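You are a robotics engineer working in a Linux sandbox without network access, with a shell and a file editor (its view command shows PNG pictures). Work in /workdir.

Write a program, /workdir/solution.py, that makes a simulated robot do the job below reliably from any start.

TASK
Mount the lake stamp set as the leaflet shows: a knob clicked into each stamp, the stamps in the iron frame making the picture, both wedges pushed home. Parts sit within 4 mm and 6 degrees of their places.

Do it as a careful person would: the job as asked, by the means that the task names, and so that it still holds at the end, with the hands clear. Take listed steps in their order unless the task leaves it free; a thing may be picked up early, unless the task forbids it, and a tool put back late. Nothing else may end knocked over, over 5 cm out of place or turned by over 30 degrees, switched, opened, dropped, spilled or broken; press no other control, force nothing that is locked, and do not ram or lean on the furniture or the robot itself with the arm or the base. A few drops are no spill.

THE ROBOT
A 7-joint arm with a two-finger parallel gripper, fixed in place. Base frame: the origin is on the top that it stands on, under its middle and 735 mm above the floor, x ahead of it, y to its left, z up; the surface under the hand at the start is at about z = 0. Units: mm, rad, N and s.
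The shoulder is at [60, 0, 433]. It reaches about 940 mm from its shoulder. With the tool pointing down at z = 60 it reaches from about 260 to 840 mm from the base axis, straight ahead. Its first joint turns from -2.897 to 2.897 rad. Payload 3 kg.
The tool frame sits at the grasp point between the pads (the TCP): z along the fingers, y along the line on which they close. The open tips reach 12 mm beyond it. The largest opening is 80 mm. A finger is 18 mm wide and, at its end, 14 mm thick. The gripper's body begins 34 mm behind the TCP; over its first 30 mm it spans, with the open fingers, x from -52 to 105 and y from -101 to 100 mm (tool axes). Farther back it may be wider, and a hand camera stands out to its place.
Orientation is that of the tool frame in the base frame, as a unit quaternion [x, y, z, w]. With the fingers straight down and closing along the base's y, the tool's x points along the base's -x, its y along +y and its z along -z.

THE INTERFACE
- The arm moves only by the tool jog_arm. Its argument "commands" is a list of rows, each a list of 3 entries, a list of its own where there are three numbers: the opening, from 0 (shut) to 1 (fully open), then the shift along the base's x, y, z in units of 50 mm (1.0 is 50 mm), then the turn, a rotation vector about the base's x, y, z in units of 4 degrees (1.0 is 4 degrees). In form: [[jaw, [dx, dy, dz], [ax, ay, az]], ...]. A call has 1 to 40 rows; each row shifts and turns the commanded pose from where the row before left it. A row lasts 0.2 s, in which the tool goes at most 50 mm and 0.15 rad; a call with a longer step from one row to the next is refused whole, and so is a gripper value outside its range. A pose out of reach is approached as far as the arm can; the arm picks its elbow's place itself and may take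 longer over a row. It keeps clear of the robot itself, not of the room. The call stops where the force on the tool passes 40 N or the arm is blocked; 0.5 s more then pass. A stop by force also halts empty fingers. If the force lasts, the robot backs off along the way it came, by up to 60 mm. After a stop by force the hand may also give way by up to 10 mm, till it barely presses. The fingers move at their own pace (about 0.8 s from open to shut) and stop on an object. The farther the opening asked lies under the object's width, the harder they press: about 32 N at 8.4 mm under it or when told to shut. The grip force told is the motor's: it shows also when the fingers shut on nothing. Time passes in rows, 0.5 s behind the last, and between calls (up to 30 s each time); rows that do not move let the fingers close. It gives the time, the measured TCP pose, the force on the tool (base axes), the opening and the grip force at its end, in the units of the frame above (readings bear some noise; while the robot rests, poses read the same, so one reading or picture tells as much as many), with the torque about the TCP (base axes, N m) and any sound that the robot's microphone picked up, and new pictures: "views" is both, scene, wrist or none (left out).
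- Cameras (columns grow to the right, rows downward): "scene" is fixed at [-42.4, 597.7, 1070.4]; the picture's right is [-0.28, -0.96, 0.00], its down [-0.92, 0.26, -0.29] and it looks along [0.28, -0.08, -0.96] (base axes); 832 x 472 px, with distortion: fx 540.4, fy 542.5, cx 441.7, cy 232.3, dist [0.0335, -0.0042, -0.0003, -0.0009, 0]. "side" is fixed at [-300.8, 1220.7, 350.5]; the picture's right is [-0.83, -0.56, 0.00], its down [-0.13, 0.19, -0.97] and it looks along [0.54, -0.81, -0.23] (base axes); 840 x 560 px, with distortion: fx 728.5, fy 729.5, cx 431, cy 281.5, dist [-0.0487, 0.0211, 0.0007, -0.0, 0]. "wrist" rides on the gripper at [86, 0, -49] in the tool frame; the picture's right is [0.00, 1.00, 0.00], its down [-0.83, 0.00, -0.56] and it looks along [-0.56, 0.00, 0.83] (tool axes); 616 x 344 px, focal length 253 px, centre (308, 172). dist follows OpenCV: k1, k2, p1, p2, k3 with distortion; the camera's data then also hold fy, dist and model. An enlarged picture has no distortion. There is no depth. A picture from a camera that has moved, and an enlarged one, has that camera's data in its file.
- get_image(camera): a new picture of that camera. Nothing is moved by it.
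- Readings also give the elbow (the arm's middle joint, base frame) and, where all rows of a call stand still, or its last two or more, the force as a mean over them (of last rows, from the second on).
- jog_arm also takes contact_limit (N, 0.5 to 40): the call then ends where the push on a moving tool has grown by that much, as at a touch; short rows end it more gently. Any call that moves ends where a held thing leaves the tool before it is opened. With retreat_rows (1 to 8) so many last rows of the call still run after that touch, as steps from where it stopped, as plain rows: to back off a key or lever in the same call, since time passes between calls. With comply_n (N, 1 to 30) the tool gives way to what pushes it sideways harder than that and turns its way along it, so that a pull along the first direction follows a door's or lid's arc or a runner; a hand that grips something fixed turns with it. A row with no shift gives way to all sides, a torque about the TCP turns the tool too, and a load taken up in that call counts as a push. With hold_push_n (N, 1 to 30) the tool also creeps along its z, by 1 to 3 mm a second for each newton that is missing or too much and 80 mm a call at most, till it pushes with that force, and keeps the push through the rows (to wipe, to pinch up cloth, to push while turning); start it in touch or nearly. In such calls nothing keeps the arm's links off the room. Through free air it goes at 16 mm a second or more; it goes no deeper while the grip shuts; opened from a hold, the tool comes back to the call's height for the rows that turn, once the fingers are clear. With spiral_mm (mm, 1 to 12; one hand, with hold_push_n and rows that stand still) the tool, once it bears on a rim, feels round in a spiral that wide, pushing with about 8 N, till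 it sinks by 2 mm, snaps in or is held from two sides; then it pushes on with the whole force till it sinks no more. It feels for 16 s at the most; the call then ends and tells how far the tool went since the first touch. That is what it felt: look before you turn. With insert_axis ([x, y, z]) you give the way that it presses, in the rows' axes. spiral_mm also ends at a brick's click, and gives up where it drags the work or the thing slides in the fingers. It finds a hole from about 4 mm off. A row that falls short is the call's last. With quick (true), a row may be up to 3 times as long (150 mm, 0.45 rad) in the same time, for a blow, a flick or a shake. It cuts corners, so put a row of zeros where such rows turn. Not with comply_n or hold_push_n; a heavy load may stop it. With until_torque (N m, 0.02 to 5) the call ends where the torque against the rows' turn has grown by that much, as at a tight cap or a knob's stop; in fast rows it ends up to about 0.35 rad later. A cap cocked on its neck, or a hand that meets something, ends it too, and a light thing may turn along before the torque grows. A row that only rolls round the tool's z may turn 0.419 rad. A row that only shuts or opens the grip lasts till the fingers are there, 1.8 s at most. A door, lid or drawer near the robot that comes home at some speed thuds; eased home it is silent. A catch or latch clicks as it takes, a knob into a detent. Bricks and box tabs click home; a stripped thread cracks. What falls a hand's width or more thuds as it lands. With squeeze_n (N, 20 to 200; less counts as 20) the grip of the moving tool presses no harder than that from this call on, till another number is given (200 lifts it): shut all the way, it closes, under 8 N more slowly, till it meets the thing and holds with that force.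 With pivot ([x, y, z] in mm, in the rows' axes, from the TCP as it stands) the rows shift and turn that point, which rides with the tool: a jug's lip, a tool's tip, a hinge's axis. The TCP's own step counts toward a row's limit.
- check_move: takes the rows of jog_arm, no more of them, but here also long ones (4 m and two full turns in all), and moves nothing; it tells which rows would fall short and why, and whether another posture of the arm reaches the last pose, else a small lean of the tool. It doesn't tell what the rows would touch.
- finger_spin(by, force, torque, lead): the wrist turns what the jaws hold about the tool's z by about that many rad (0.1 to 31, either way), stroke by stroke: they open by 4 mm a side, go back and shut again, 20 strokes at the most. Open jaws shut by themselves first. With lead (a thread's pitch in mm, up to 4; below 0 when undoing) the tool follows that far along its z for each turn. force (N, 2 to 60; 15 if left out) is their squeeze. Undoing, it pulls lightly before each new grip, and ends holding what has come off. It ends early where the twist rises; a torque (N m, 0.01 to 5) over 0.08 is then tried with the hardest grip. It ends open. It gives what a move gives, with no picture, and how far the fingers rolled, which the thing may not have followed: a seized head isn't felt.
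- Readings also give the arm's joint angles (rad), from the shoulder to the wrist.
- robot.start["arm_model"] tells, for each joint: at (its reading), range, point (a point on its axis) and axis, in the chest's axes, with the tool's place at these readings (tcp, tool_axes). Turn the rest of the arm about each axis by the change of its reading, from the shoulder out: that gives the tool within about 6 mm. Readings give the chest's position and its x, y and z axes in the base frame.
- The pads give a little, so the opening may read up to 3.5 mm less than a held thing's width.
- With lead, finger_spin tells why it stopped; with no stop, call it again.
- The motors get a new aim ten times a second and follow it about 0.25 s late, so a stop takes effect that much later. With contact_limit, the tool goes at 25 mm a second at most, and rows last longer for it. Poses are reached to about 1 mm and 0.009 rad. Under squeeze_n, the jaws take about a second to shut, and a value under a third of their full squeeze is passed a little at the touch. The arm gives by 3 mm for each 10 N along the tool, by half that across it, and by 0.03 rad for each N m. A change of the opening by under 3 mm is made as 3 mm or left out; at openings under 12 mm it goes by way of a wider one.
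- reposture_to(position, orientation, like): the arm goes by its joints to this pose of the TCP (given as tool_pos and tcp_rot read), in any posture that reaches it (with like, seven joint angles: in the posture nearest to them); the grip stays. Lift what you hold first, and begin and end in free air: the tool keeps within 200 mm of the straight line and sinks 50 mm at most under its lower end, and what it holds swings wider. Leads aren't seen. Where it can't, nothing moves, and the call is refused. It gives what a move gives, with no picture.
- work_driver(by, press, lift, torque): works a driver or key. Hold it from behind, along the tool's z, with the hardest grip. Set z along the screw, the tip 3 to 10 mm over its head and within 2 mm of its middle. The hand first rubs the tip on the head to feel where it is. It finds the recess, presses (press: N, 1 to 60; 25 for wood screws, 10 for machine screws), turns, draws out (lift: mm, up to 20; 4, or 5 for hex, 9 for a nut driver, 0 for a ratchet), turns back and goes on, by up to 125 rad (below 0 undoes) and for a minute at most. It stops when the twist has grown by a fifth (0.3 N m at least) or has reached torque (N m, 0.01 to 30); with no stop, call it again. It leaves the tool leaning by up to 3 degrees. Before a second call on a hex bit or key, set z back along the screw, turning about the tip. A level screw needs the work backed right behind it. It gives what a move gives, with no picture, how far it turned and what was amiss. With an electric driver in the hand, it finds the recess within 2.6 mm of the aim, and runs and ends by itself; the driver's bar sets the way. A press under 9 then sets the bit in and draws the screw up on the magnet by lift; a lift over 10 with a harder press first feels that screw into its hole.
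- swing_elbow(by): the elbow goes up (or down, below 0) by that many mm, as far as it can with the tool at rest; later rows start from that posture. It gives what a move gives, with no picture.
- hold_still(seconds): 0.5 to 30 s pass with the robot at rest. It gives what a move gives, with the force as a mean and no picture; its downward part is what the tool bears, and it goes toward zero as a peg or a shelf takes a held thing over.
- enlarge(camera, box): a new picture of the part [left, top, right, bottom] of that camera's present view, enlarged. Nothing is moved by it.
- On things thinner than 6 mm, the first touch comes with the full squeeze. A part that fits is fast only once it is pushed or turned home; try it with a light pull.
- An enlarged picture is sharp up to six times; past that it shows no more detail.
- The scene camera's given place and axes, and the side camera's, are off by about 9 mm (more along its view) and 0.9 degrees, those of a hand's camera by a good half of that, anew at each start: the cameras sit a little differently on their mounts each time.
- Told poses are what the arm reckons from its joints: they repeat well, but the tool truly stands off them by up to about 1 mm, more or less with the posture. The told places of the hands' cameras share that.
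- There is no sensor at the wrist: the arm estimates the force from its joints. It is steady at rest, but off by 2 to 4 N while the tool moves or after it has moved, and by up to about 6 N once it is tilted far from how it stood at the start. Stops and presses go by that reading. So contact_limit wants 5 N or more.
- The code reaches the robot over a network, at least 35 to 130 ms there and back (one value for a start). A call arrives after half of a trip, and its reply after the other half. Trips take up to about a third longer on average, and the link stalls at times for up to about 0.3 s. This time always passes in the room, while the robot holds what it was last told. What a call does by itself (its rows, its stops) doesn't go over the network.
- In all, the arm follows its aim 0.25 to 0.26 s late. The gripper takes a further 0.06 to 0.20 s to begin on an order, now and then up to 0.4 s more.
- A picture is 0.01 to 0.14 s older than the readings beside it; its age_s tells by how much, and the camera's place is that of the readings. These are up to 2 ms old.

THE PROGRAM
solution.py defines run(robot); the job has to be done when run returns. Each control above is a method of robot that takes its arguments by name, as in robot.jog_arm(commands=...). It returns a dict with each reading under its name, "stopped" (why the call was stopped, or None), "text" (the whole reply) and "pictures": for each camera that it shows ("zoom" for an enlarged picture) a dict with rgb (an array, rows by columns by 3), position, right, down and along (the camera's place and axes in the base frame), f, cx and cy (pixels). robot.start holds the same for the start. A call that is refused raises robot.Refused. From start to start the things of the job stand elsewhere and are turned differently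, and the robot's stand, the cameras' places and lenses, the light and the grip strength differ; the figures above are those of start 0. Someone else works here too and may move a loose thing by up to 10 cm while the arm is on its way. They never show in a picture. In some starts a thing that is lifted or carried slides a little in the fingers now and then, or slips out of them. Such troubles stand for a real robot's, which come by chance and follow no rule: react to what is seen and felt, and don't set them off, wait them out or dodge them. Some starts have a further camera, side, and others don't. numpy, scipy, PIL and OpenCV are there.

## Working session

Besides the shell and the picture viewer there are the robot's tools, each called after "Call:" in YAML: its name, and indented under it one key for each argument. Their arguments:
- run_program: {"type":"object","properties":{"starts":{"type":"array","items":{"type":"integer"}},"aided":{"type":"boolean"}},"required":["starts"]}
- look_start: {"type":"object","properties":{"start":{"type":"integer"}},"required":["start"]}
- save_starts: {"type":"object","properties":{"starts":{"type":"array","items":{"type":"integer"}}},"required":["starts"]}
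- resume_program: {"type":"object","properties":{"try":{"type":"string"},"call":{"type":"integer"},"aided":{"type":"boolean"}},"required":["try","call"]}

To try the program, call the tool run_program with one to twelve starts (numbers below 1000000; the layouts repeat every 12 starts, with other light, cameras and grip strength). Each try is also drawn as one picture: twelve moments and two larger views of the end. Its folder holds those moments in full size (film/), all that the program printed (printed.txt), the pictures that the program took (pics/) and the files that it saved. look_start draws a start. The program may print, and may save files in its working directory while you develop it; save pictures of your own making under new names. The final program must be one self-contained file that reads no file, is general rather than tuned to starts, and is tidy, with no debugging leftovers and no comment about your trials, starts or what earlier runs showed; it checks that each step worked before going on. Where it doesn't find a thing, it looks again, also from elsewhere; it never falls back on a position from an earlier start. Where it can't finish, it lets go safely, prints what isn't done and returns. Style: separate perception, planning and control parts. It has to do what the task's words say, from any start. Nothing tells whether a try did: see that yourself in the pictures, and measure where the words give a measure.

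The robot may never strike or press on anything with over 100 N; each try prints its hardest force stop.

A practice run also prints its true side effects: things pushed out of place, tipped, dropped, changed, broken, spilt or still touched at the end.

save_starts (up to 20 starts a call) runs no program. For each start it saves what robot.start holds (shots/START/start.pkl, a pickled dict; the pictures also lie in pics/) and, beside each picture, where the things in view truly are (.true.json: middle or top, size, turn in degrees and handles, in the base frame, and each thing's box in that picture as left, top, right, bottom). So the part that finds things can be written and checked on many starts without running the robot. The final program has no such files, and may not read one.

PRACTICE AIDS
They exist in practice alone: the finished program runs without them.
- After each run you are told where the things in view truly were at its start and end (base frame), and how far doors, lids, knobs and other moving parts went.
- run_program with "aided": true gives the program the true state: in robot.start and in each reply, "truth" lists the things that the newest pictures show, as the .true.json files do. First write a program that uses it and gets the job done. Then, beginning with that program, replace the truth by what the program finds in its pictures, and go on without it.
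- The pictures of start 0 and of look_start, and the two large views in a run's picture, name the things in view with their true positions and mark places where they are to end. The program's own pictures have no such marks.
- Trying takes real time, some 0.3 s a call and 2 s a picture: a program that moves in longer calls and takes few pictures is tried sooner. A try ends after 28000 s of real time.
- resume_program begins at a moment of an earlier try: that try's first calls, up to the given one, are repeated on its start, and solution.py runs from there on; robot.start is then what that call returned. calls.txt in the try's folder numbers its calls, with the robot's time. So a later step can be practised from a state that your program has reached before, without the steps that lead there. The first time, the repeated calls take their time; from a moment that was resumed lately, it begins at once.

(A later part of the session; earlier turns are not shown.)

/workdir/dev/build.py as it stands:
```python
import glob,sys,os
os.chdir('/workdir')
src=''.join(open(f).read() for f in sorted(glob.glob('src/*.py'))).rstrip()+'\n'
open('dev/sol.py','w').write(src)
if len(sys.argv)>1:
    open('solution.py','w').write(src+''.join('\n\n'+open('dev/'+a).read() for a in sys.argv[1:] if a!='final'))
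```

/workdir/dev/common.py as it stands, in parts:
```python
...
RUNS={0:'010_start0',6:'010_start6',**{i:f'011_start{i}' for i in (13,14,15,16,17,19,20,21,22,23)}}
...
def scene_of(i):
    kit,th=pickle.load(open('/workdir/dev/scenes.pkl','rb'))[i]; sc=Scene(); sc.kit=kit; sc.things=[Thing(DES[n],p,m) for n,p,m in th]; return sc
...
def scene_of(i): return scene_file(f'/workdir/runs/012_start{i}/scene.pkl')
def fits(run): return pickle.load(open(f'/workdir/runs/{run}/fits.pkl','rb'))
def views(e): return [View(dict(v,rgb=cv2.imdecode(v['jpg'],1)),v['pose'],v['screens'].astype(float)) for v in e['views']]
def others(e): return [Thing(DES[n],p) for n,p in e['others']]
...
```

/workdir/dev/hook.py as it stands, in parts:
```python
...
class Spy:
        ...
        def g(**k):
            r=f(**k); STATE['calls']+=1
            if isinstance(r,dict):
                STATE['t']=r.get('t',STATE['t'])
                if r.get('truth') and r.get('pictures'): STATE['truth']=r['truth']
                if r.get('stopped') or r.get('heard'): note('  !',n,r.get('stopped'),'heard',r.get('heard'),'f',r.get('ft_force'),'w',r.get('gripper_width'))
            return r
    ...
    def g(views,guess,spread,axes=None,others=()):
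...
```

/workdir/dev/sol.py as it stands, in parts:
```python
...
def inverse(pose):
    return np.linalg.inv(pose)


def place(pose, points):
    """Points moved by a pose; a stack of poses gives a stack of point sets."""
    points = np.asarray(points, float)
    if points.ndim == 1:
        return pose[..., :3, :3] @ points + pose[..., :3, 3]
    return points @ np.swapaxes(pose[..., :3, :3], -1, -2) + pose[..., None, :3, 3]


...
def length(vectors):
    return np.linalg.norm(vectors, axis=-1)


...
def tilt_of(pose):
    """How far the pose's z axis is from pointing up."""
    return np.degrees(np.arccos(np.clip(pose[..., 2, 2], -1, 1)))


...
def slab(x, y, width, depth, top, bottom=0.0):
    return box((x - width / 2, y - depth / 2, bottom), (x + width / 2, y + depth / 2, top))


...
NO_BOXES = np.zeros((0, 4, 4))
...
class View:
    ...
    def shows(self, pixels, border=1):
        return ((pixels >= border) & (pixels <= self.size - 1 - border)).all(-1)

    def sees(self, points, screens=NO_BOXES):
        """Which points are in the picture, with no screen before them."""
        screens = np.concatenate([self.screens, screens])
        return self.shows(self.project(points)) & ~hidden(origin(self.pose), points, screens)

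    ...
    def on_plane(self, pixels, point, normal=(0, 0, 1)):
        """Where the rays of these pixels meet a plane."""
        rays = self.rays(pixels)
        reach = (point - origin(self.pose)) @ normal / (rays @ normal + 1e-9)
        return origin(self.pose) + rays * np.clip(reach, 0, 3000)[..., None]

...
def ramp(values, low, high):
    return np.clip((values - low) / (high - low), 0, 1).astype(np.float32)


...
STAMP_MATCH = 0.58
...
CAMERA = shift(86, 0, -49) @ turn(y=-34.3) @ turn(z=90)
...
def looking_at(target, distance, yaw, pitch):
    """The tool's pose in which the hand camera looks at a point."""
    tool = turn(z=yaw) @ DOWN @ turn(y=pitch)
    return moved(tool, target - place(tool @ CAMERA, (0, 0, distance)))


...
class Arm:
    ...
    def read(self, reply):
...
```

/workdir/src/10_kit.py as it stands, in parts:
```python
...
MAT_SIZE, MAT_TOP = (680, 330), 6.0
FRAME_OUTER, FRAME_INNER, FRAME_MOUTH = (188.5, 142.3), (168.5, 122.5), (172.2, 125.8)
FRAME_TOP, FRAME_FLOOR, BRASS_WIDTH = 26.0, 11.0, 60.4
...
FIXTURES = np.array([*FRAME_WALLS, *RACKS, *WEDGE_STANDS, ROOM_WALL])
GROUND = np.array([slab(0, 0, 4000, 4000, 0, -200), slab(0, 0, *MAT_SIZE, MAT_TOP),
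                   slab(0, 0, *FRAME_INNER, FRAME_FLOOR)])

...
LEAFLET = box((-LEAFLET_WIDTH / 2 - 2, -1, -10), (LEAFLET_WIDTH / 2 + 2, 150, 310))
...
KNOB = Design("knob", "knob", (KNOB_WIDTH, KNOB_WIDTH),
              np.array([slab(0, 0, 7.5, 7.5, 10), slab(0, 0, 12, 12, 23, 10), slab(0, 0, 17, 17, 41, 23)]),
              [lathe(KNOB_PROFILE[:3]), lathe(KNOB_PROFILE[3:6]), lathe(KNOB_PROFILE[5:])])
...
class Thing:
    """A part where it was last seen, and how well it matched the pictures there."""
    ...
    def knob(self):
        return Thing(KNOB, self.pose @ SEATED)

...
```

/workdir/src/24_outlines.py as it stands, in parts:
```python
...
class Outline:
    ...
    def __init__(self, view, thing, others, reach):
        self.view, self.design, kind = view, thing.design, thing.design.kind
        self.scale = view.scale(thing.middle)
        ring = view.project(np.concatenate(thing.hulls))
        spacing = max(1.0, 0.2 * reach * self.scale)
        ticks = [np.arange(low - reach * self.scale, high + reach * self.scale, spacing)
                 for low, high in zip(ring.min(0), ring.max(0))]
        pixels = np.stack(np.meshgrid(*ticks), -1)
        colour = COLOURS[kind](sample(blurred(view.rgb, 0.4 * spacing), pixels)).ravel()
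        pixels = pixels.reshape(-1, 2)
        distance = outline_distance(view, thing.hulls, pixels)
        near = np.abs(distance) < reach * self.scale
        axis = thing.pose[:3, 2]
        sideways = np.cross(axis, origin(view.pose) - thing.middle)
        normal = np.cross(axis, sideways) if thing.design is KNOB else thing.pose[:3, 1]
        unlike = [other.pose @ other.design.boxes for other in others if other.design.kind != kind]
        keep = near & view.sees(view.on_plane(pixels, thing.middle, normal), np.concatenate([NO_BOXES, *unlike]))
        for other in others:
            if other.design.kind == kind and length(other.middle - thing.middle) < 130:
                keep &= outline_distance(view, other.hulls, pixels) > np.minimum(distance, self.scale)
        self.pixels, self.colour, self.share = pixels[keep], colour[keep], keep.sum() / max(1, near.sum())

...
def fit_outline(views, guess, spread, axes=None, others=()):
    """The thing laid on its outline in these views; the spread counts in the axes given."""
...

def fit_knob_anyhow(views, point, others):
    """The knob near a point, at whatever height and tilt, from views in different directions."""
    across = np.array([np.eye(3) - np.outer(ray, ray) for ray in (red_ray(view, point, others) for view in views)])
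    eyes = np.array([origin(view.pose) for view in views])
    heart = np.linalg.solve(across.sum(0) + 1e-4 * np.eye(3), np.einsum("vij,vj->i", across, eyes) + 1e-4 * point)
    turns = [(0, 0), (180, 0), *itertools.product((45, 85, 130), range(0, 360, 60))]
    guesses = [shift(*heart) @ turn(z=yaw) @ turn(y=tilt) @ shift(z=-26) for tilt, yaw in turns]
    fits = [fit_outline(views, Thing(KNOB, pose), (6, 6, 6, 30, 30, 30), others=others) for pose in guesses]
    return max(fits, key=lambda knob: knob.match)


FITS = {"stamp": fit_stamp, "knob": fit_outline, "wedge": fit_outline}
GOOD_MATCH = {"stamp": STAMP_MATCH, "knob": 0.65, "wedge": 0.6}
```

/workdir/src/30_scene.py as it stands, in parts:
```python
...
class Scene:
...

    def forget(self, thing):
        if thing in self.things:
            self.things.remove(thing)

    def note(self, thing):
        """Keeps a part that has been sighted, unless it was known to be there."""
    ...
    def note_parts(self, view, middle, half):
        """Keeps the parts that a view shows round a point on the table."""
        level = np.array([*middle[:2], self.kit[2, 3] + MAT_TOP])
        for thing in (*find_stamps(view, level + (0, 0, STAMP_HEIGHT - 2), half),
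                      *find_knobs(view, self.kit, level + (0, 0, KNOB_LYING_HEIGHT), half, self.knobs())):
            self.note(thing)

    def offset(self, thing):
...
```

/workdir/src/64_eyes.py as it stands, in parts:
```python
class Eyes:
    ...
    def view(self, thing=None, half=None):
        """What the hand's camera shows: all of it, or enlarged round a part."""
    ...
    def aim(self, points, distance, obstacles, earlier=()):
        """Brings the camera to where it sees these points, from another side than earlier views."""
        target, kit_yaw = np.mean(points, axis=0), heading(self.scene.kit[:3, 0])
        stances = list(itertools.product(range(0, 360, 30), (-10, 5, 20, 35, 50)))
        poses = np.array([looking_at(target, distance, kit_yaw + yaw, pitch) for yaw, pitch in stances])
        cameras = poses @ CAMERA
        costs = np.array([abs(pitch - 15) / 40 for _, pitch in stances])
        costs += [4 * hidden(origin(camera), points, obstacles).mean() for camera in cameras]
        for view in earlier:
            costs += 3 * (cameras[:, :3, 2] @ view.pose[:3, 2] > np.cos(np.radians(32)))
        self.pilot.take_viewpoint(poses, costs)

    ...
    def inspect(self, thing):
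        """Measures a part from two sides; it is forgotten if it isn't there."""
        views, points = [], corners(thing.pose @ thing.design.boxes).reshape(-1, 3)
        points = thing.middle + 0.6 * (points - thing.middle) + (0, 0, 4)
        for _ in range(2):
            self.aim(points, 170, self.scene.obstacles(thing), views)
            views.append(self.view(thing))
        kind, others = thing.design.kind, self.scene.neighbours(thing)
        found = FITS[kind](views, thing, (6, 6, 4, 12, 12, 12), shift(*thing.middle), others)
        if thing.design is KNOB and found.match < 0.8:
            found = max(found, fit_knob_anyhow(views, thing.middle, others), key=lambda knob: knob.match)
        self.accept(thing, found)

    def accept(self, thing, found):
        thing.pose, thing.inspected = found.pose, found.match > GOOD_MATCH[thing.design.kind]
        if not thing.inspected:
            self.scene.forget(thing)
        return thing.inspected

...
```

View /workdir/dev/a.png

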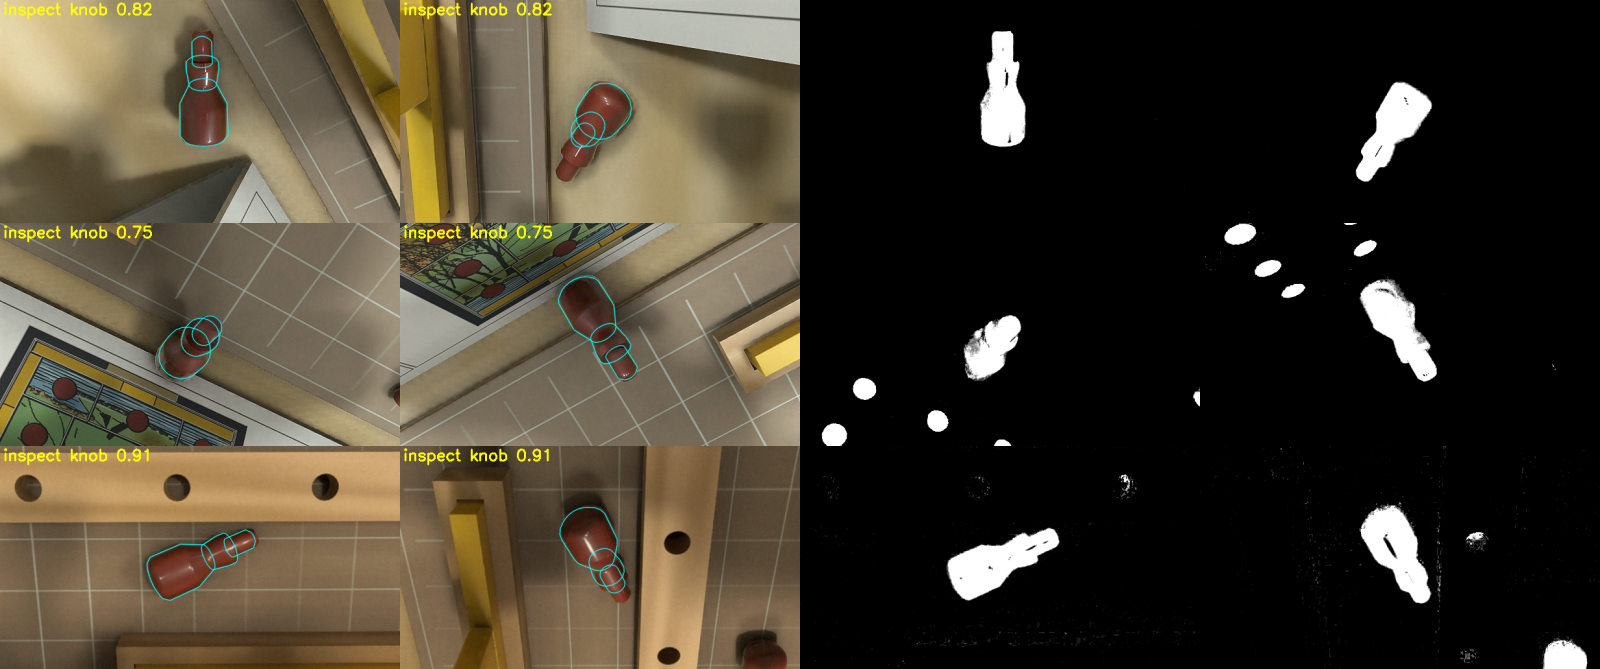

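```bash
cd /workdir; python3 - <<'E'
def sub(f,a,b,cnt=1):
    s=open(f).read(); assert a in s,(f,a); open(f,'w').write(s.replace(a,b) if cnt==0 else s.replace(a,b,cnt))
f='src/24_outlines.py'
sub(f,'''        keep = near & view.sees(view.on_plane(pixels, thing.middle, normal), np.concatenate([NO_BOXES, *unlike]))
''','''        seen = view.sees(view.on_plane(pixels, thing.middle, normal), np.concatenate([NO_BOXES, *unlike]))
        keep = near & (seen | view.shows(pixels) & (colour > 0.8))
''')
sub(f,'''def fit_knob_anyhow(views, point, others):
    """The knob near a point, at whatever height and tilt, from views in different directions."""''','''def knob_fits(views, point, others):
    """Ways in which a knob may lie near a point, at any height and tilt, by views from two sides."""''')
sub(f,'''    fits = [fit_outline(views, Thing(KNOB, pose), (6, 6, 6, 30, 30, 30), others=others) for pose in guesses]
    return max(fits, key=lambda knob: knob.match)
''','''    return [fit_outline(views, Thing(KNOB, pose), (6, 6, 6, 30, 30, 30), others=others) for pose in guesses]
''')
sub(f,'GOOD_MATCH = {"stamp": STAMP_MATCH, "knob": 0.65, "wedge": 0.6}','GOOD_MATCH = {"stamp": 0.5, "knob": 0.62, "wedge": 0.55}')
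sub('src/10_kit.py','''GROUND = np.array([slab(0, 0, 4000, 4000, 0, -200), slab(0, 0, *MAT_SIZE, MAT_TOP),
                   slab(0, 0, *FRAME_INNER, FRAME_FLOOR)])''','''GROUND = np.array([slab(0, 0, 4000, 4000, 0, -200), slab(0, 0, *MAT_SIZE, MAT_TOP, -200),
                   slab(0, 0, *FRAME_INNER, FRAME_FLOOR, -200)])''')
f='src/30_scene.py'
sub(f,'''    def forget(self, thing):''','''    def credit(self, thing):
        """A part's match, less for each mm that it would reach into the ground or the leaflet."""
        solids = np.concatenate([self.kit @ GROUND, [self.leaflet @ LEAFLET]])
        inside = 1 - np.abs(place(inverse(solids), np.concatenate(thing.hulls)))
        depth = (inside * np.linalg.norm(solids[:, :3, :3], axis=1)[:, None]).min(-1).max()
        return thing.match - 0.04 * max(0, depth - 3)

    def forget(self, thing):''')
sub(f,'''            self.note(thing)
''','''            if self.credit(thing) > thing.match - 0.15:
                self.note(thing)
''')
f='src/64_eyes.py'
sub(f,'''            found = max(found, fit_knob_anyhow(views, thing.middle, others), key=lambda knob: knob.match)''','''            found = max(found, *knob_fits(views, thing.middle, others), key=self.scene.credit)''')
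sub(f,'found.match > GOOD_MATCH[thing.design.kind]','self.scene.credit(found) > GOOD_MATCH[thing.design.kind]')
sub(f,'''        stances = list(itertools.product(range(0, 360, 30), (-10, 5, 20, 35, 50)))
        poses = np.array([looking_at(target, distance, kit_yaw + yaw, pitch) for yaw, pitch in stances])
        cameras = poses @ CAMERA
        costs = np.array([abs(pitch - 15) / 40 for _, pitch in stances])
''','''        stances = list(itertools.product((0, 80), range(0, 360, 30), (-10, 5, 20, 35, 50)))
        poses = np.array([looking_at(target, distance + more, kit_yaw + yaw, pitch)
                          for more, yaw, pitch in stances])
        cameras = poses @ CAMERA
        costs = np.array([more / 60 + abs(pitch - 15) / 40 for more, _, pitch in stances])
''')
sub(f,'''            costs += 3 * (cameras[:, :3, 2] @ view.pose[:3, 2] > np.cos(np.radians(32)))''','''            costs += 6 * ramp(length(cameras[:, :3, 2] - view.pose[:3, 2]), 0.65, 0.2)''')
E
cd dev; python3 build.py; cat > t2.py <<'E'
from common import *
for i in RUNS:
  f=f'/workdir/runs/012_start{i}/scene.pkl'; d=pickle.load(open(f,'rb')); sc=scene_of(i); ms=[]
  for e in fits(f'012_start{i}'):
    if e['name']=='knob':
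        V=views(e); O=others(e); g=Thing(KNOB,e['guess'])
        for v in V: v.screens[-1]=sc.leaflet@LEAFLET
        r=fit_outline(V,g,e['spread'],e['axes'],O)
        if r.match<.8: r=max(r,*knob_fits(V,g.middle,O),key=sc.credit); print(i,round(r.match,2),round(sc.credit(r),2),r.middle,tilt_of(r.pose).round())
        k=min(range(len(d['things'])),key=lambda k:length(Thing(KNOB,d['things'][k][1]).middle-r.middle)+1000*(d['things'][k][0]!='knob')); d['things'][k]=('knob',r.pose,True,False,False); ms.append(float(tilt_of(r.pose).round()))
  print(i,ms); pickle.dump(d,open(f,'wb'))
E
python3 t2.py
```

```text
0 [82.0, 81.0, 82.0, 80.0, 81.0, 82.0, 83.0, 86.0, 81.0]
6 [78.0, 82.0, 86.0, 81.0, 77.0, 82.0, 80.0, 80.0, 90.0]
13 0.81 0.81 [405.83 241.85  12.52] 85.0
13 [85.0, 79.0, 81.0, 80.0, 81.0, 82.0, 80.0, 104.0, 67.0]
14 0.78 0.78 [485.36  82.68   6.67] 84.0
14 0.79 0.79 [468.59 211.8   17.4 ] 140.0
14 [84.0, 78.0, 81.0, 77.0, 80.0, 80.0, 78.0, 79.0, 140.0]
15 0.85 0.85 [473.31 164.4   11.62] 66.0
15 [80.0, 66.0, 80.0, 85.0, 84.0, 81.0, 82.0, 81.0, 79.0]
16 [82.0, 82.0, 82.0, 78.0, 86.0, 82.0, 80.0, 84.0, 82.0]
17 0.9 0.9 [ 405.69 -146.15   13.22] 78.0
17 [81.0, 80.0, 80.0, 81.0, 80.0, 85.0, 82.0, 80.0, 78.0]
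19 [86.0, 82.0, 78.0, 82.0, 84.0, 79.0, 81.0, 90.0, 64.0]
20 [79.0, 80.0, 85.0, 80.0, 62.0, 81.0, 81.0, 80.0, 81.0]
21 0.81 0.81 [316.8  788.9    7.43] 80.0
21 0.79 0.79 [325.63  42.2    7.47] 76.0
21 [80.0, 84.0, 81.0, 79.0, 101.0, 80.0, 81.0, 81.0, 76.0]
22 [80.0, 94.0, 82.0, 83.0, 82.0, 80.0, 81.0, 81.0, 81.0]
23 [86.0, 78.0, 82.0, 82.0, 81.0, 80.0, 78.0, 83.0, 79.0]
```

```bash
cd /workdir && wc -l src/*.py dev/*.py && cat src/00_head.py src/10_kit.py
```

```text
   135 src/00_head.py
   122 src/10_kit.py
    60 src/12_picture.py
   140 src/20_view.py
   172 src/21_frame.py
   115 src/22_stamps.py
   143 src/24_outlines.py
    77 src/30_scene.py
    98 src/40_arm.py
    65 src/42_routes.py
   190 src/44_grasps.py
    80 src/60_control.py
    45 src/62_pilot.py
   130 src/64_eyes.py
     0 src/80_job.py
     6 dev/build.py
    43 dev/c1.py
     7 dev/c2.py
    11 dev/cal.py
    45 dev/common.py
    27 dev/e1.py
    22 dev/e2.py
    52 dev/e3.py
    21 dev/e4.py
    46 dev/hook.py
    27 dev/kfit.py
    52 dev/lib0.py
    87 dev/meas.py
    33 dev/meas2.py
    34 dev/meas3.py
    16 dev/plan.py
     8 dev/show.py
    17 dev/show2.py
  1572 dev/sol.py
    11 dev/t.py
    11 dev/t2.py
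    41 dev/tpl.py
    25 dev/tpl2.py
    13 dev/why.py
  3799 total
"""Mount the lake stamp set in the order of its leaflet.

Row by row from the back, three stamps go into the iron frame and a knob is clicked into each;
then the short wedge and the long wedge are pushed home. A lying knob is first stood in a rack,
so that it can be taken from above. Lengths are in mm and angles in degrees, but for the arm's
joints. Poses are 4 x 4 matrices in the base frame unless their name or comment tells otherwise.
"""
import base64
import functools
import itertools
from dataclasses import dataclass

import cv2
import numpy as np
from scipy.optimize import least_squares
from scipy.spatial.transform import Rotation


class Setback(Exception):
    """A step has not worked; the job looks again and tries anew."""


# ======================================================================================
# Geometry
# ======================================================================================

def shift(x=0.0, y=0.0, z=0.0):
    pose = np.eye(4)
    pose[:3, 3] = x, y, z
    return pose


def turn(x=0.0, y=0.0, z=0.0):
    """The pose that turns by this rotation vector."""
    pose = np.eye(4)
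    pose[:3, :3] = Rotation.from_rotvec([x, y, z], degrees=True).as_matrix()
    return pose


def nudge(step):
    """The pose for a shift (first three numbers) and a rotation vector (last three)."""
    return shift(*step[:3]) @ turn(*step[3:])


def moved(pose, offset):
    """The pose shifted along the base's axes."""
    return shift(*offset) @ pose


def inverse(pose):
    return np.linalg.inv(pose)


def place(pose, points):
    """Points moved by a pose; a stack of poses gives a stack of point sets."""
    points = np.asarray(points, float)
    if points.ndim == 1:
        return pose[..., :3, :3] @ points + pose[..., :3, 3]
    return points @ np.swapaxes(pose[..., :3, :3], -1, -2) + pose[..., None, :3, 3]


def origin(pose):
    return pose[..., :3, 3]


def length(vectors):
    return np.linalg.norm(vectors, axis=-1)


def unit(vectors):
    return vectors / np.maximum(length(vectors), 1e-9)[..., None]


def turn_between(start, end):
    """The rotation vector, in base axes, that takes one pose to another."""
    change = end[..., :3, :3] @ np.swapaxes(start[..., :3, :3], -1, -2)
    return Rotation.from_matrix(change).as_rotvec(degrees=True)


def heading(vector):
    return np.degrees(np.arctan2(vector[..., 1], vector[..., 0]))


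def wrapped(angle):
    return (angle + 180) % 360 - 180


def tilt_of(pose):
    """How far the pose's z axis is from pointing up."""
    return np.degrees(np.arccos(np.clip(pose[..., 2, 2], -1, 1)))


def box(low, high):
    """A box, as the matrix that maps the cube from -1 to 1 on it."""
    low, high = np.array(low, float), np.array(high, float)
    return shift(*(low + high) / 2) @ np.diag([*np.abs(high - low) / 2, 1])


def slab(x, y, width, depth, top, bottom=0.0):
    return box((x - width / 2, y - depth / 2, bottom), (x + width / 2, y + depth / 2, top))


def corners(boxes):
    return place(boxes, list(itertools.product((-1, 1), repeat=3)))


def gaps(first, second):
    """The least distance that parts two boxes, pair by pair; 0 or less where they meet."""
    ours, theirs = np.swapaxes(first[:, :3, :3], 1, 2), np.swapaxes(second[:, :3, :3], 1, 2)
    edges = np.concatenate([ours, theirs], 1)
    crossed = np.cross(ours[:, :, None], theirs[:, None]).reshape(-1, 9, 3)
    axes = unit(np.concatenate([edges, crossed], 1))
    apart = np.abs(axes @ (origin(first) - origin(second))[..., None])[..., 0]
    return (apart - np.abs(axes @ np.swapaxes(edges, 1, 2)).sum(2)).max(1)


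def clearance(bodies, obstacles, ample=20.0):
    """How near each body (a row of boxes) comes to the obstacles, up to an ample distance."""
    ours, theirs = np.abs(bodies[..., :3, :3]).sum(-1), np.abs(obstacles[:, :3, :3]).sum(-1)
    apart = np.abs(origin(bodies)[:, :, None] - origin(obstacles)) - ours[:, :, None] - theirs
    body, part, obstacle = np.nonzero(apart.max(-1) < ample)
    nearest = np.full(len(bodies), ample)
    np.minimum.at(nearest, body, gaps(bodies[body, part], obstacles[obstacle]))
    return nearest


def lathe(profile, sides=20):
    """Points on a body of revolution about z, from (height, radius) pairs."""
    angles = np.linspace(0, 2 * np.pi, sides, endpoint=False)
    return np.array([(r * np.cos(a), r * np.sin(a), z) for z, r in profile for a in angles])


DOWN = turn(y=180)
NO_BOXES = np.zeros((0, 4, 4))


# ======================================================================================
# The kit
# Its axes: origin on the table under the iron frame's middle, x to the picture's right,
# y towards the leaflet.
# ======================================================================================

MAT_SIZE, MAT_TOP = (680, 330), 6.0
FRAME_OUTER, FRAME_INNER, FRAME_MOUTH = (188.5, 142.3), (168.5, 122.5), (172.2, 125.8)
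FRAME_TOP, FRAME_FLOOR, BRASS_WIDTH = 26.0, 11.0, 60.4
RACK_TOP = 18.0
RACKS = [slab(230, 60, 178, 24, RACK_TOP), slab(-215, 125, 228, 24, RACK_TOP)]
RACK_HOLES = [(155 + 50 * i, 60, RACK_TOP) for i in range(4)] + \
             [(-115 - 50 * i, 125, RACK_TOP) for i in range(5)]
WEDGE_STANDS = [slab(215, 128, 126, 22, 20), slab(0, -122, 181, 22, 20)]
FRAME_WALLS = [slab(side * 89.25, 0, 10, 142.5, FRAME_TOP) for side in (-1, 1)] + \
              [slab(0, side * 66.25, 188.5, 10, FRAME_TOP) for side in (-1, 1)]
ROOM_WALL = slab(0, 440, 2400, 110, 1200)
FIXTURES = np.array([*FRAME_WALLS, *RACKS, *WEDGE_STANDS, ROOM_WALL])
GROUND = np.array([slab(0, 0, 4000, 4000, 0, -200), slab(0, 0, *MAT_SIZE, MAT_TOP, -200),
                   slab(0, 0, *FRAME_INNER, FRAME_FLOOR, -200)])

# The leaflet stands behind the mat. Its axes: origin at the middle of its foot, z up its face.
LEAFLET_WIDTH, LEAFLET_LEAN = 420.0, turn(x=-27.7)
LEAFLET_REST = shift(0, 182, 0) @ LEAFLET_LEAN
LEAFLET = box((-LEAFLET_WIDTH / 2 - 2, -1, -10), (LEAFLET_WIDTH / 2 + 2, 150, 310))

# A stamp's axes: origin at its hole, in the top face; x and y as in the picture.
STAMP_HEIGHT = 20.0
STAMP_ROWS = [(35, {"treetop": 63, "cloud": 41, "bird": 53}),
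              (45, {"trunk": 49, "hillside": 71, "peak": 37}),
              (31, {"ripple": 43, "shore": 67, "bay": 47})]

# A knob's axes: origin at the tip of its peg, z towards its head.
KNOB_LENGTH, KNOB_PEG, KNOB_HEAD, KNOB_WIDTH = 41.0, 10.0, 33.0, 17.0
KNOB_PROFILE = [(0, 2.5), (1.3, 3.75), (9.9, 3.75), (10, 6), (13, 6), (19, 5), (27, 8.5), (38.5, 8.5),
                (40.3, 7), (41, 4.5)]
KNOB_SLOPE, KNOB_LYING_HEIGHT = 9.0, 7.4  # of its axis and its middle, as it lies on a level top
SEATED = shift(z=-KNOB_PEG)  # a knob in the axes of the hole that it stands in

# A wedge's axes: origin under the middle of its blade, x along it, z up its handle.
WEDGE_THICKNESS, WEDGE_BLADE, WEDGE_HEIGHT, WEDGE_HANDLE = 8.0, 24.0, 66.0, 28.0


@dataclass(eq=False)
class Design:
    """What a part is like, and its pose in the kit's axes once it is mounted."""
    name: str
    kind: str
    size: tuple
    boxes: np.ndarray
    hulls: list  # the points of each of its convex parts
    home: np.ndarray = None


def stamp_designs():
    designs, back = {}, FRAME_INNER[1] / 2 - 0.5
    for depth, row in STAMP_ROWS:
        left = -FRAME_INNER[0] / 2 + 0.5
        for name, width in row.items():
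            home = shift(left + width / 2, back - depth / 2, FRAME_FLOOR + STAMP_HEIGHT)
            boxes = np.array([slab(0, 0, width, depth, 0, -STAMP_HEIGHT)])
            designs[name] = Design(name, "stamp", (width, depth), boxes, corners(boxes), home)
            left += width + 1
        back -= depth + 1
    return designs


def wedge_design(name, span, home):
    boxes = np.array([slab(0, 0, span, WEDGE_THICKNESS, WEDGE_BLADE),
                      slab(0, 0, WEDGE_HANDLE, WEDGE_THICKNESS, WEDGE_HEIGHT, WEDGE_BLADE)])
    return Design(name, "wedge", (span, WEDGE_THICKNESS), boxes, corners(boxes), home)


STAMPS = stamp_designs()
KNOB = Design("knob", "knob", (KNOB_WIDTH, KNOB_WIDTH),
              np.array([slab(0, 0, 7.5, 7.5, 10), slab(0, 0, 12, 12, 23, 10), slab(0, 0, 17, 17, 41, 23)]),
              [lathe(KNOB_PROFILE[:3]), lathe(KNOB_PROFILE[3:6]), lathe(KNOB_PROFILE[5:])])
WEDGES = {"short": wedge_design("short", 112, shift(80, 4.2, FRAME_FLOOR) @ turn(z=90)),
          "long": wedge_design("long", 167, shift(0, -57, FRAME_FLOOR))}
WEDGE_RESTS = {"short": shift(215, 128, MAT_TOP), "long": shift(0, -122, MAT_TOP)}


@dataclass(eq=False)
class Thing:
    """A part where it was last seen, and how well it matched the pictures there."""
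    design: Design
    pose: np.ndarray
    match: float = 0.0
    inspected: bool = False  # seen from close by
    mounted: bool = False  # set in the frame
    knobbed: bool = False  # of a stamp: its knob has clicked in

    @property
    def boxes(self):
        own = self.pose @ self.design.boxes
        return np.concatenate([own, self.knob.boxes]) if self.knobbed else own

    @property
    def knob(self):
        return Thing(KNOB, self.pose @ SEATED)

    @property
    def hulls(self):
        return [place(self.pose, hull) for hull in self.design.hulls]

    @property
    def middle(self):
        points = corners(self.design.boxes).reshape(-1, 3)
        return place(self.pose, (points.min(0) + points.max(0)) / 2)


def ground_height(kit, point):
    """The height of the table, the mat or the frame's floor under a point."""
    local = place(inverse(GROUND) @ inverse(kit), point)
    return max(place(kit @ top, (0, 0, 1))[2] for top in GROUND[(np.abs(local[:, :2]) < 1).all(1)])


def lying_knob(x, y, ground, yaw):
    """The pose of a knob whose middle lies over a point; the yaw runs from its peg to its head."""
    middle = shift(x, y, ground + KNOB_LYING_HEIGHT) @ turn(z=yaw)
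    return middle @ turn(y=90 - KNOB_SLOPE) @ shift(z=-KNOB_LENGTH / 2)
```

```bash
cd /workdir && cat src/30_scene.py src/40_arm.py src/42_routes.py
```

```text
# ======================================================================================
# Perception: what is known of the table
# ======================================================================================

class Scene:
    """The kit's pose and the parts where they were last seen, but for the one in the hand."""

    def __init__(self):
        self.kit, self.leaflet, self.things = None, None, []

    def fixtures(self):
        if self.kit is None:
            return ROBOT_STAND
        leaflet = self.kit @ LEAFLET_REST @ np.diag([2, 1, 1, 1]) if self.leaflet is None else self.leaflet
        return np.concatenate([ROBOT_STAND, self.kit @ FIXTURES, [leaflet @ LEAFLET]])

    def obstacles(self, without=None):
        others = [thing.boxes for thing in self.things if thing is not without]
        return np.concatenate([self.fixtures(), *others])

    def all_of(self, design):
        return [thing for thing in self.things if thing.design is design]

    def knobs(self):
        """All knobs, also those in stamps."""
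        return self.all_of(KNOB) + [thing.knob for thing in self.things if thing.knobbed]

    def neighbours(self, thing):
        """The other parts round a part; the knobs in stamps count as parts of their own."""
        others = [other for other in self.things if other is not thing]
        others += [stamp.knob for stamp in self.things if stamp.knobbed]
        return [other for other in others if length(other.middle - thing.middle) < 130]

    def missing(self):
        """The designs of which fewer parts are known than the kit has."""
        single = [design for design in (*STAMPS.values(), *WEDGES.values()) if not self.all_of(design)]
        return single + [KNOB] * (len(self.knobs()) < len(STAMPS))

    def credit(self, thing):
        """A part's match, less for each mm that it would reach into the ground or the leaflet."""
        solids = np.concatenate([self.kit @ GROUND, [self.leaflet @ LEAFLET]])
        inside = 1 - np.abs(place(inverse(solids), np.concatenate(thing.hulls)))
        depth = (inside * np.linalg.norm(solids[:, :3, :3], axis=1)[:, None]).min(-1).max()
        return thing.match - 0.04 * max(0, depth - 3)

    def forget(self, thing):
        if thing in self.things:
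            self.things.remove(thing)

    def note(self, thing):
        """Keeps a part that has been sighted, unless it was known to be there."""
        for old in self.all_of(thing.design):
            if length(old.middle - thing.middle) < 11 or old.mounted:
                return
            if thing.design is not KNOB:
                self.forget(old)
        self.things.append(thing)

    def note_parts(self, view, middle, half):
        """Keeps the parts that a view shows round a point on the table."""
        level = np.array([*middle[:2], self.kit[2, 3] + MAT_TOP])
        for thing in (*find_stamps(view, level + (0, 0, STAMP_HEIGHT - 2), half),
                      *find_knobs(view, self.kit, level + (0, 0, KNOB_LYING_HEIGHT), half, self.knobs())):
            if self.credit(thing) > thing.match - 0.15:
                self.note(thing)

    def offset(self, thing):
        """A part's shift and turn from its place, in the kit's axes."""
        pose, home = inverse(self.kit) @ thing.pose, thing.design.home
        return origin(pose) - origin(home), turn_between(home, pose)

    def outline(self, thing):
        """The least and the greatest x, y and z of a part, in the kit's axes."""
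        points = place(inverse(self.kit), np.concatenate(thing.hulls))
        return points.min(0), points.max(0)


# ======================================================================================
# Planning: the robot's shape and reach
# ======================================================================================

FULL_OPENING, FINGER_TIP = 80.0, 12.0
CAMERA = shift(86, 0, -49) @ turn(y=-34.3) @ turn(z=90)
HAND = np.array([box((-22, -103, -60), (22, 103, -34)),
                 box((-33, -108, -110), (33, 108, -60)),
                 box((-50, -50, -250), (50, 50, -110)),
                 box((-54, -20, -86), (-20, 20, -43)),
                 box((30, -22, -104), (95, 22, -76)),
                 CAMERA @ box((-22, -11, -36), (22, 17, -6))])
FINGER = np.array([box((-9, 0, -6), (9, 14.4, FINGER_TIP)),
                   box((-10.5, 0, -20), (10.5, 21, -6)),
                   box((-11, 0, -34), (11, 27, -20))])
WRIST = box((-60, -60, -60), (60, 60, 60))
ROBOT_STAND = np.array([box((-200, -131, 58), (149, 219, 101)),
                        box((-200, -131, 0), (149, 150, 58)),
                        box((-40, -85, 0), (138, 85, 520)),
                        box((-215, 130, 0), (-105, 240, 1200))])


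def finger_boxes(opening):
    """Both fingers, in the tool's axes."""
    finger = shift(y=opening / 2) @ FINGER
    return np.concatenate([finger, turn(z=180) @ finger])


class Chain:
    """The arm's kinematics. Joints and poses come in stacks."""

    REST = np.array([0, 0.3, 0, 2.0, 0, 0.84, 0])
    PULL = np.array([0, 0, 0.3, 0, 0.1, 0, 0])
    STRETCHED = 0.6

    def __init__(self, start):
        model = start["arm_model"]
        chest, tool = shift(*start["chest position"]), shift(*model["tcp"])
        chest[:3, :3] = np.transpose(start["chest axes"])
        tool[:3, :3] = Rotation.from_matrix(np.transpose(model["tool_axes"])).as_matrix()
        self.tool, self.at = chest @ tool, np.array(model["at"])
        self.points = place(chest, model["point"])
        self.axes = unit(np.array(model["axis"]) @ chest[:3, :3].T)
        self.low, self.high = (np.array(model["range"]) + (0.08, -0.08)).T
        self.low[3] = self.STRETCHED

    def forward(self, joints):
        """The tool's poses, and each joint's point and axis."""
        link, points, axes = np.tile(np.eye(4), (len(joints), 1, 1)), [], []
        for point, axis, angle in zip(self.points, self.axes, (joints - self.at).T):
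            points.append(place(link, point))
            axes.append(link[:, :3, :3] @ axis)
            step = np.tile(np.eye(4), (len(joints), 1, 1))
            step[:, :3, :3] = Rotation.from_rotvec(angle[:, None] * axis).as_matrix()
            step[:, :3, 3] = point - step[:, :3, :3] @ point
            link = link @ step
        return link @ self.tool, np.stack(points, 1), np.stack(axes, 1)

    def first_guess(self, poses):
        joints = np.tile(self.REST, (len(poses), 1))
        joints[:, 0] = np.radians(heading(place(poses, (0, 0, -200)) - self.points[0]))
        spin = joints[:, 0] - np.radians(heading(poses[:, :3, 1]) - 90)
        middle = (self.low[6] + self.high[6]) / 2
        joints[:, 6] = middle + np.radians(wrapped(np.degrees(spin - middle)))
        return joints

    def solve(self, poses, joints=None):
        """Joints that reach these poses with the elbow high, and their strain (inf: too far)."""
        joints = self.first_guess(poses) if joints is None else joints
        for step in range(30):
            joints = np.clip(joints, self.low, self.high)
            tools, points, axes = self.forward(joints)
            miss = np.hstack([(origin(poses) - origin(tools)) / 300,
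                              np.radians(turn_between(tools, poses))])
            if step == 29:
                break
            rates = np.concatenate([np.cross(axes, origin(tools)[:, None] - points) / 300, axes], 2)
            pull = -joints * self.PULL * (step < 18)
            downhill = (rates @ miss[..., None])[..., 0]
            held = (joints <= self.low) & (downhill < 0) | (joints >= self.high) & (downhill > 0)
            rates[held] = 0
            across = np.swapaxes(rates, 1, 2)
            wanted = miss[..., None] - across @ pull[..., None]
            change = pull + (rates @ np.linalg.solve(across @ rates + 2e-3 * np.eye(6), wanted))[..., 0]
            joints = joints + change / np.maximum(1, np.abs(change).max(1, keepdims=True) / 0.5)
        return joints, np.where(length(miss) < 0.004, self.strain(joints), np.inf)

    def strain(self, joints):
        """How awkward a posture is: near a joint's limit, or with the arm twisted."""
        room = np.minimum(joints - self.low, self.high - joints)
        return (np.maximum(0, 1 - room / 0.35) ** 2).sum(1) + joints[:, 2] ** 2 + 0.3 * joints[:, 4] ** 2

    def wrist_boxes(self, joints):
        boxes = np.tile(WRIST, (len(joints), 1, 1, 1))
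        boxes[:, 0, :3, 3] = self.forward(joints)[1][:, 5]
        return boxes


# ======================================================================================
# Planning: routes and viewpoints
# ======================================================================================

LOOSE_LAYER = slab(0, 0, 4000, 4000, 36)  # no route goes as low as the parts that lie about


def between(start, end, shares):
    """Poses on the straight way from one pose to another."""
    step, twist = origin(end) - origin(start), turn_between(start, end)
    poses = np.array([turn(*twist * share) @ start for share in shares])
    poses[:, :3, 3] = origin(start) + np.outer(shares, step)
    return poses


def subdivided(poses, stride=12.0, swing=5.0):
    fine = [poses[:1]]
    for start, end in zip(poses, poses[1:]):
        count = max(length(origin(end) - origin(start)) / stride, length(turn_between(start, end)) / swing)
        fine.append(between(start, end, np.linspace(0, 1, int(count) + 2)[1:]))
    return np.concatenate(fine)


def at_least(poses, height):
    raised = np.array(poses)
    raised[..., 2, 3] = np.maximum(raised[..., 2, 3], height)
    return raised


def is_clear(route, body, obstacles):
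    """Whether a body keeps its distance along a route, or at least as much as at its ends."""
    room = clearance(subdivided(route)[:, None] @ body, np.concatenate([obstacles, [LOOSE_LAYER]]))
    return room.min() >= min(12, room[0], room[-1]) - 1


def routes(chain, start, joints, goal, body, obstacles):
    """Clear routes for the tool, the shortest first."""
    if length(origin(goal) - origin(start)) < 150 and length(turn_between(start, goal)) < 30:
        if is_clear(np.array([start, goal]), body, obstacles):
            yield [goal]
    end = chain.solve(goal[None])[0][0]
    count = max(np.abs(end - joints).max() / 0.125, length(origin(goal) - origin(start)) / 35)
    swing = chain.forward(np.linspace(joints, end, min(int(count), 28) + 2))[0]
    swing[0], swing[-1] = start, goal
    for height in (0, 90, 115, 145, 200, 270, 350):
        route = np.array([start, *at_least(swing, height), goal])
        if is_clear(route, body, obstacles):
            yield list(route[1:])


def looking_at(target, distance, yaw, pitch):
    """The tool's pose in which the hand camera looks at a point."""
    tool = turn(z=yaw) @ DOWN @ turn(y=pitch)
    return moved(tool, target - place(tool @ CAMERA, (0, 0, distance)))


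def easiest(chain, poses, costs, joints, body, obstacles):
    """These poses by rising effort, without those that are out of reach or too tight."""
    ends, strain = chain.solve(poses)
    room = np.minimum(clearance(poses[:, None] @ body, obstacles),
                      clearance(chain.wrist_boxes(ends), obstacles))
    effort = np.where(room < 15, np.inf, costs + strain + 0.15 * np.abs(ends - joints).max(1))
    return poses[np.argsort(effort)[:np.isfinite(effort).sum()]]
```

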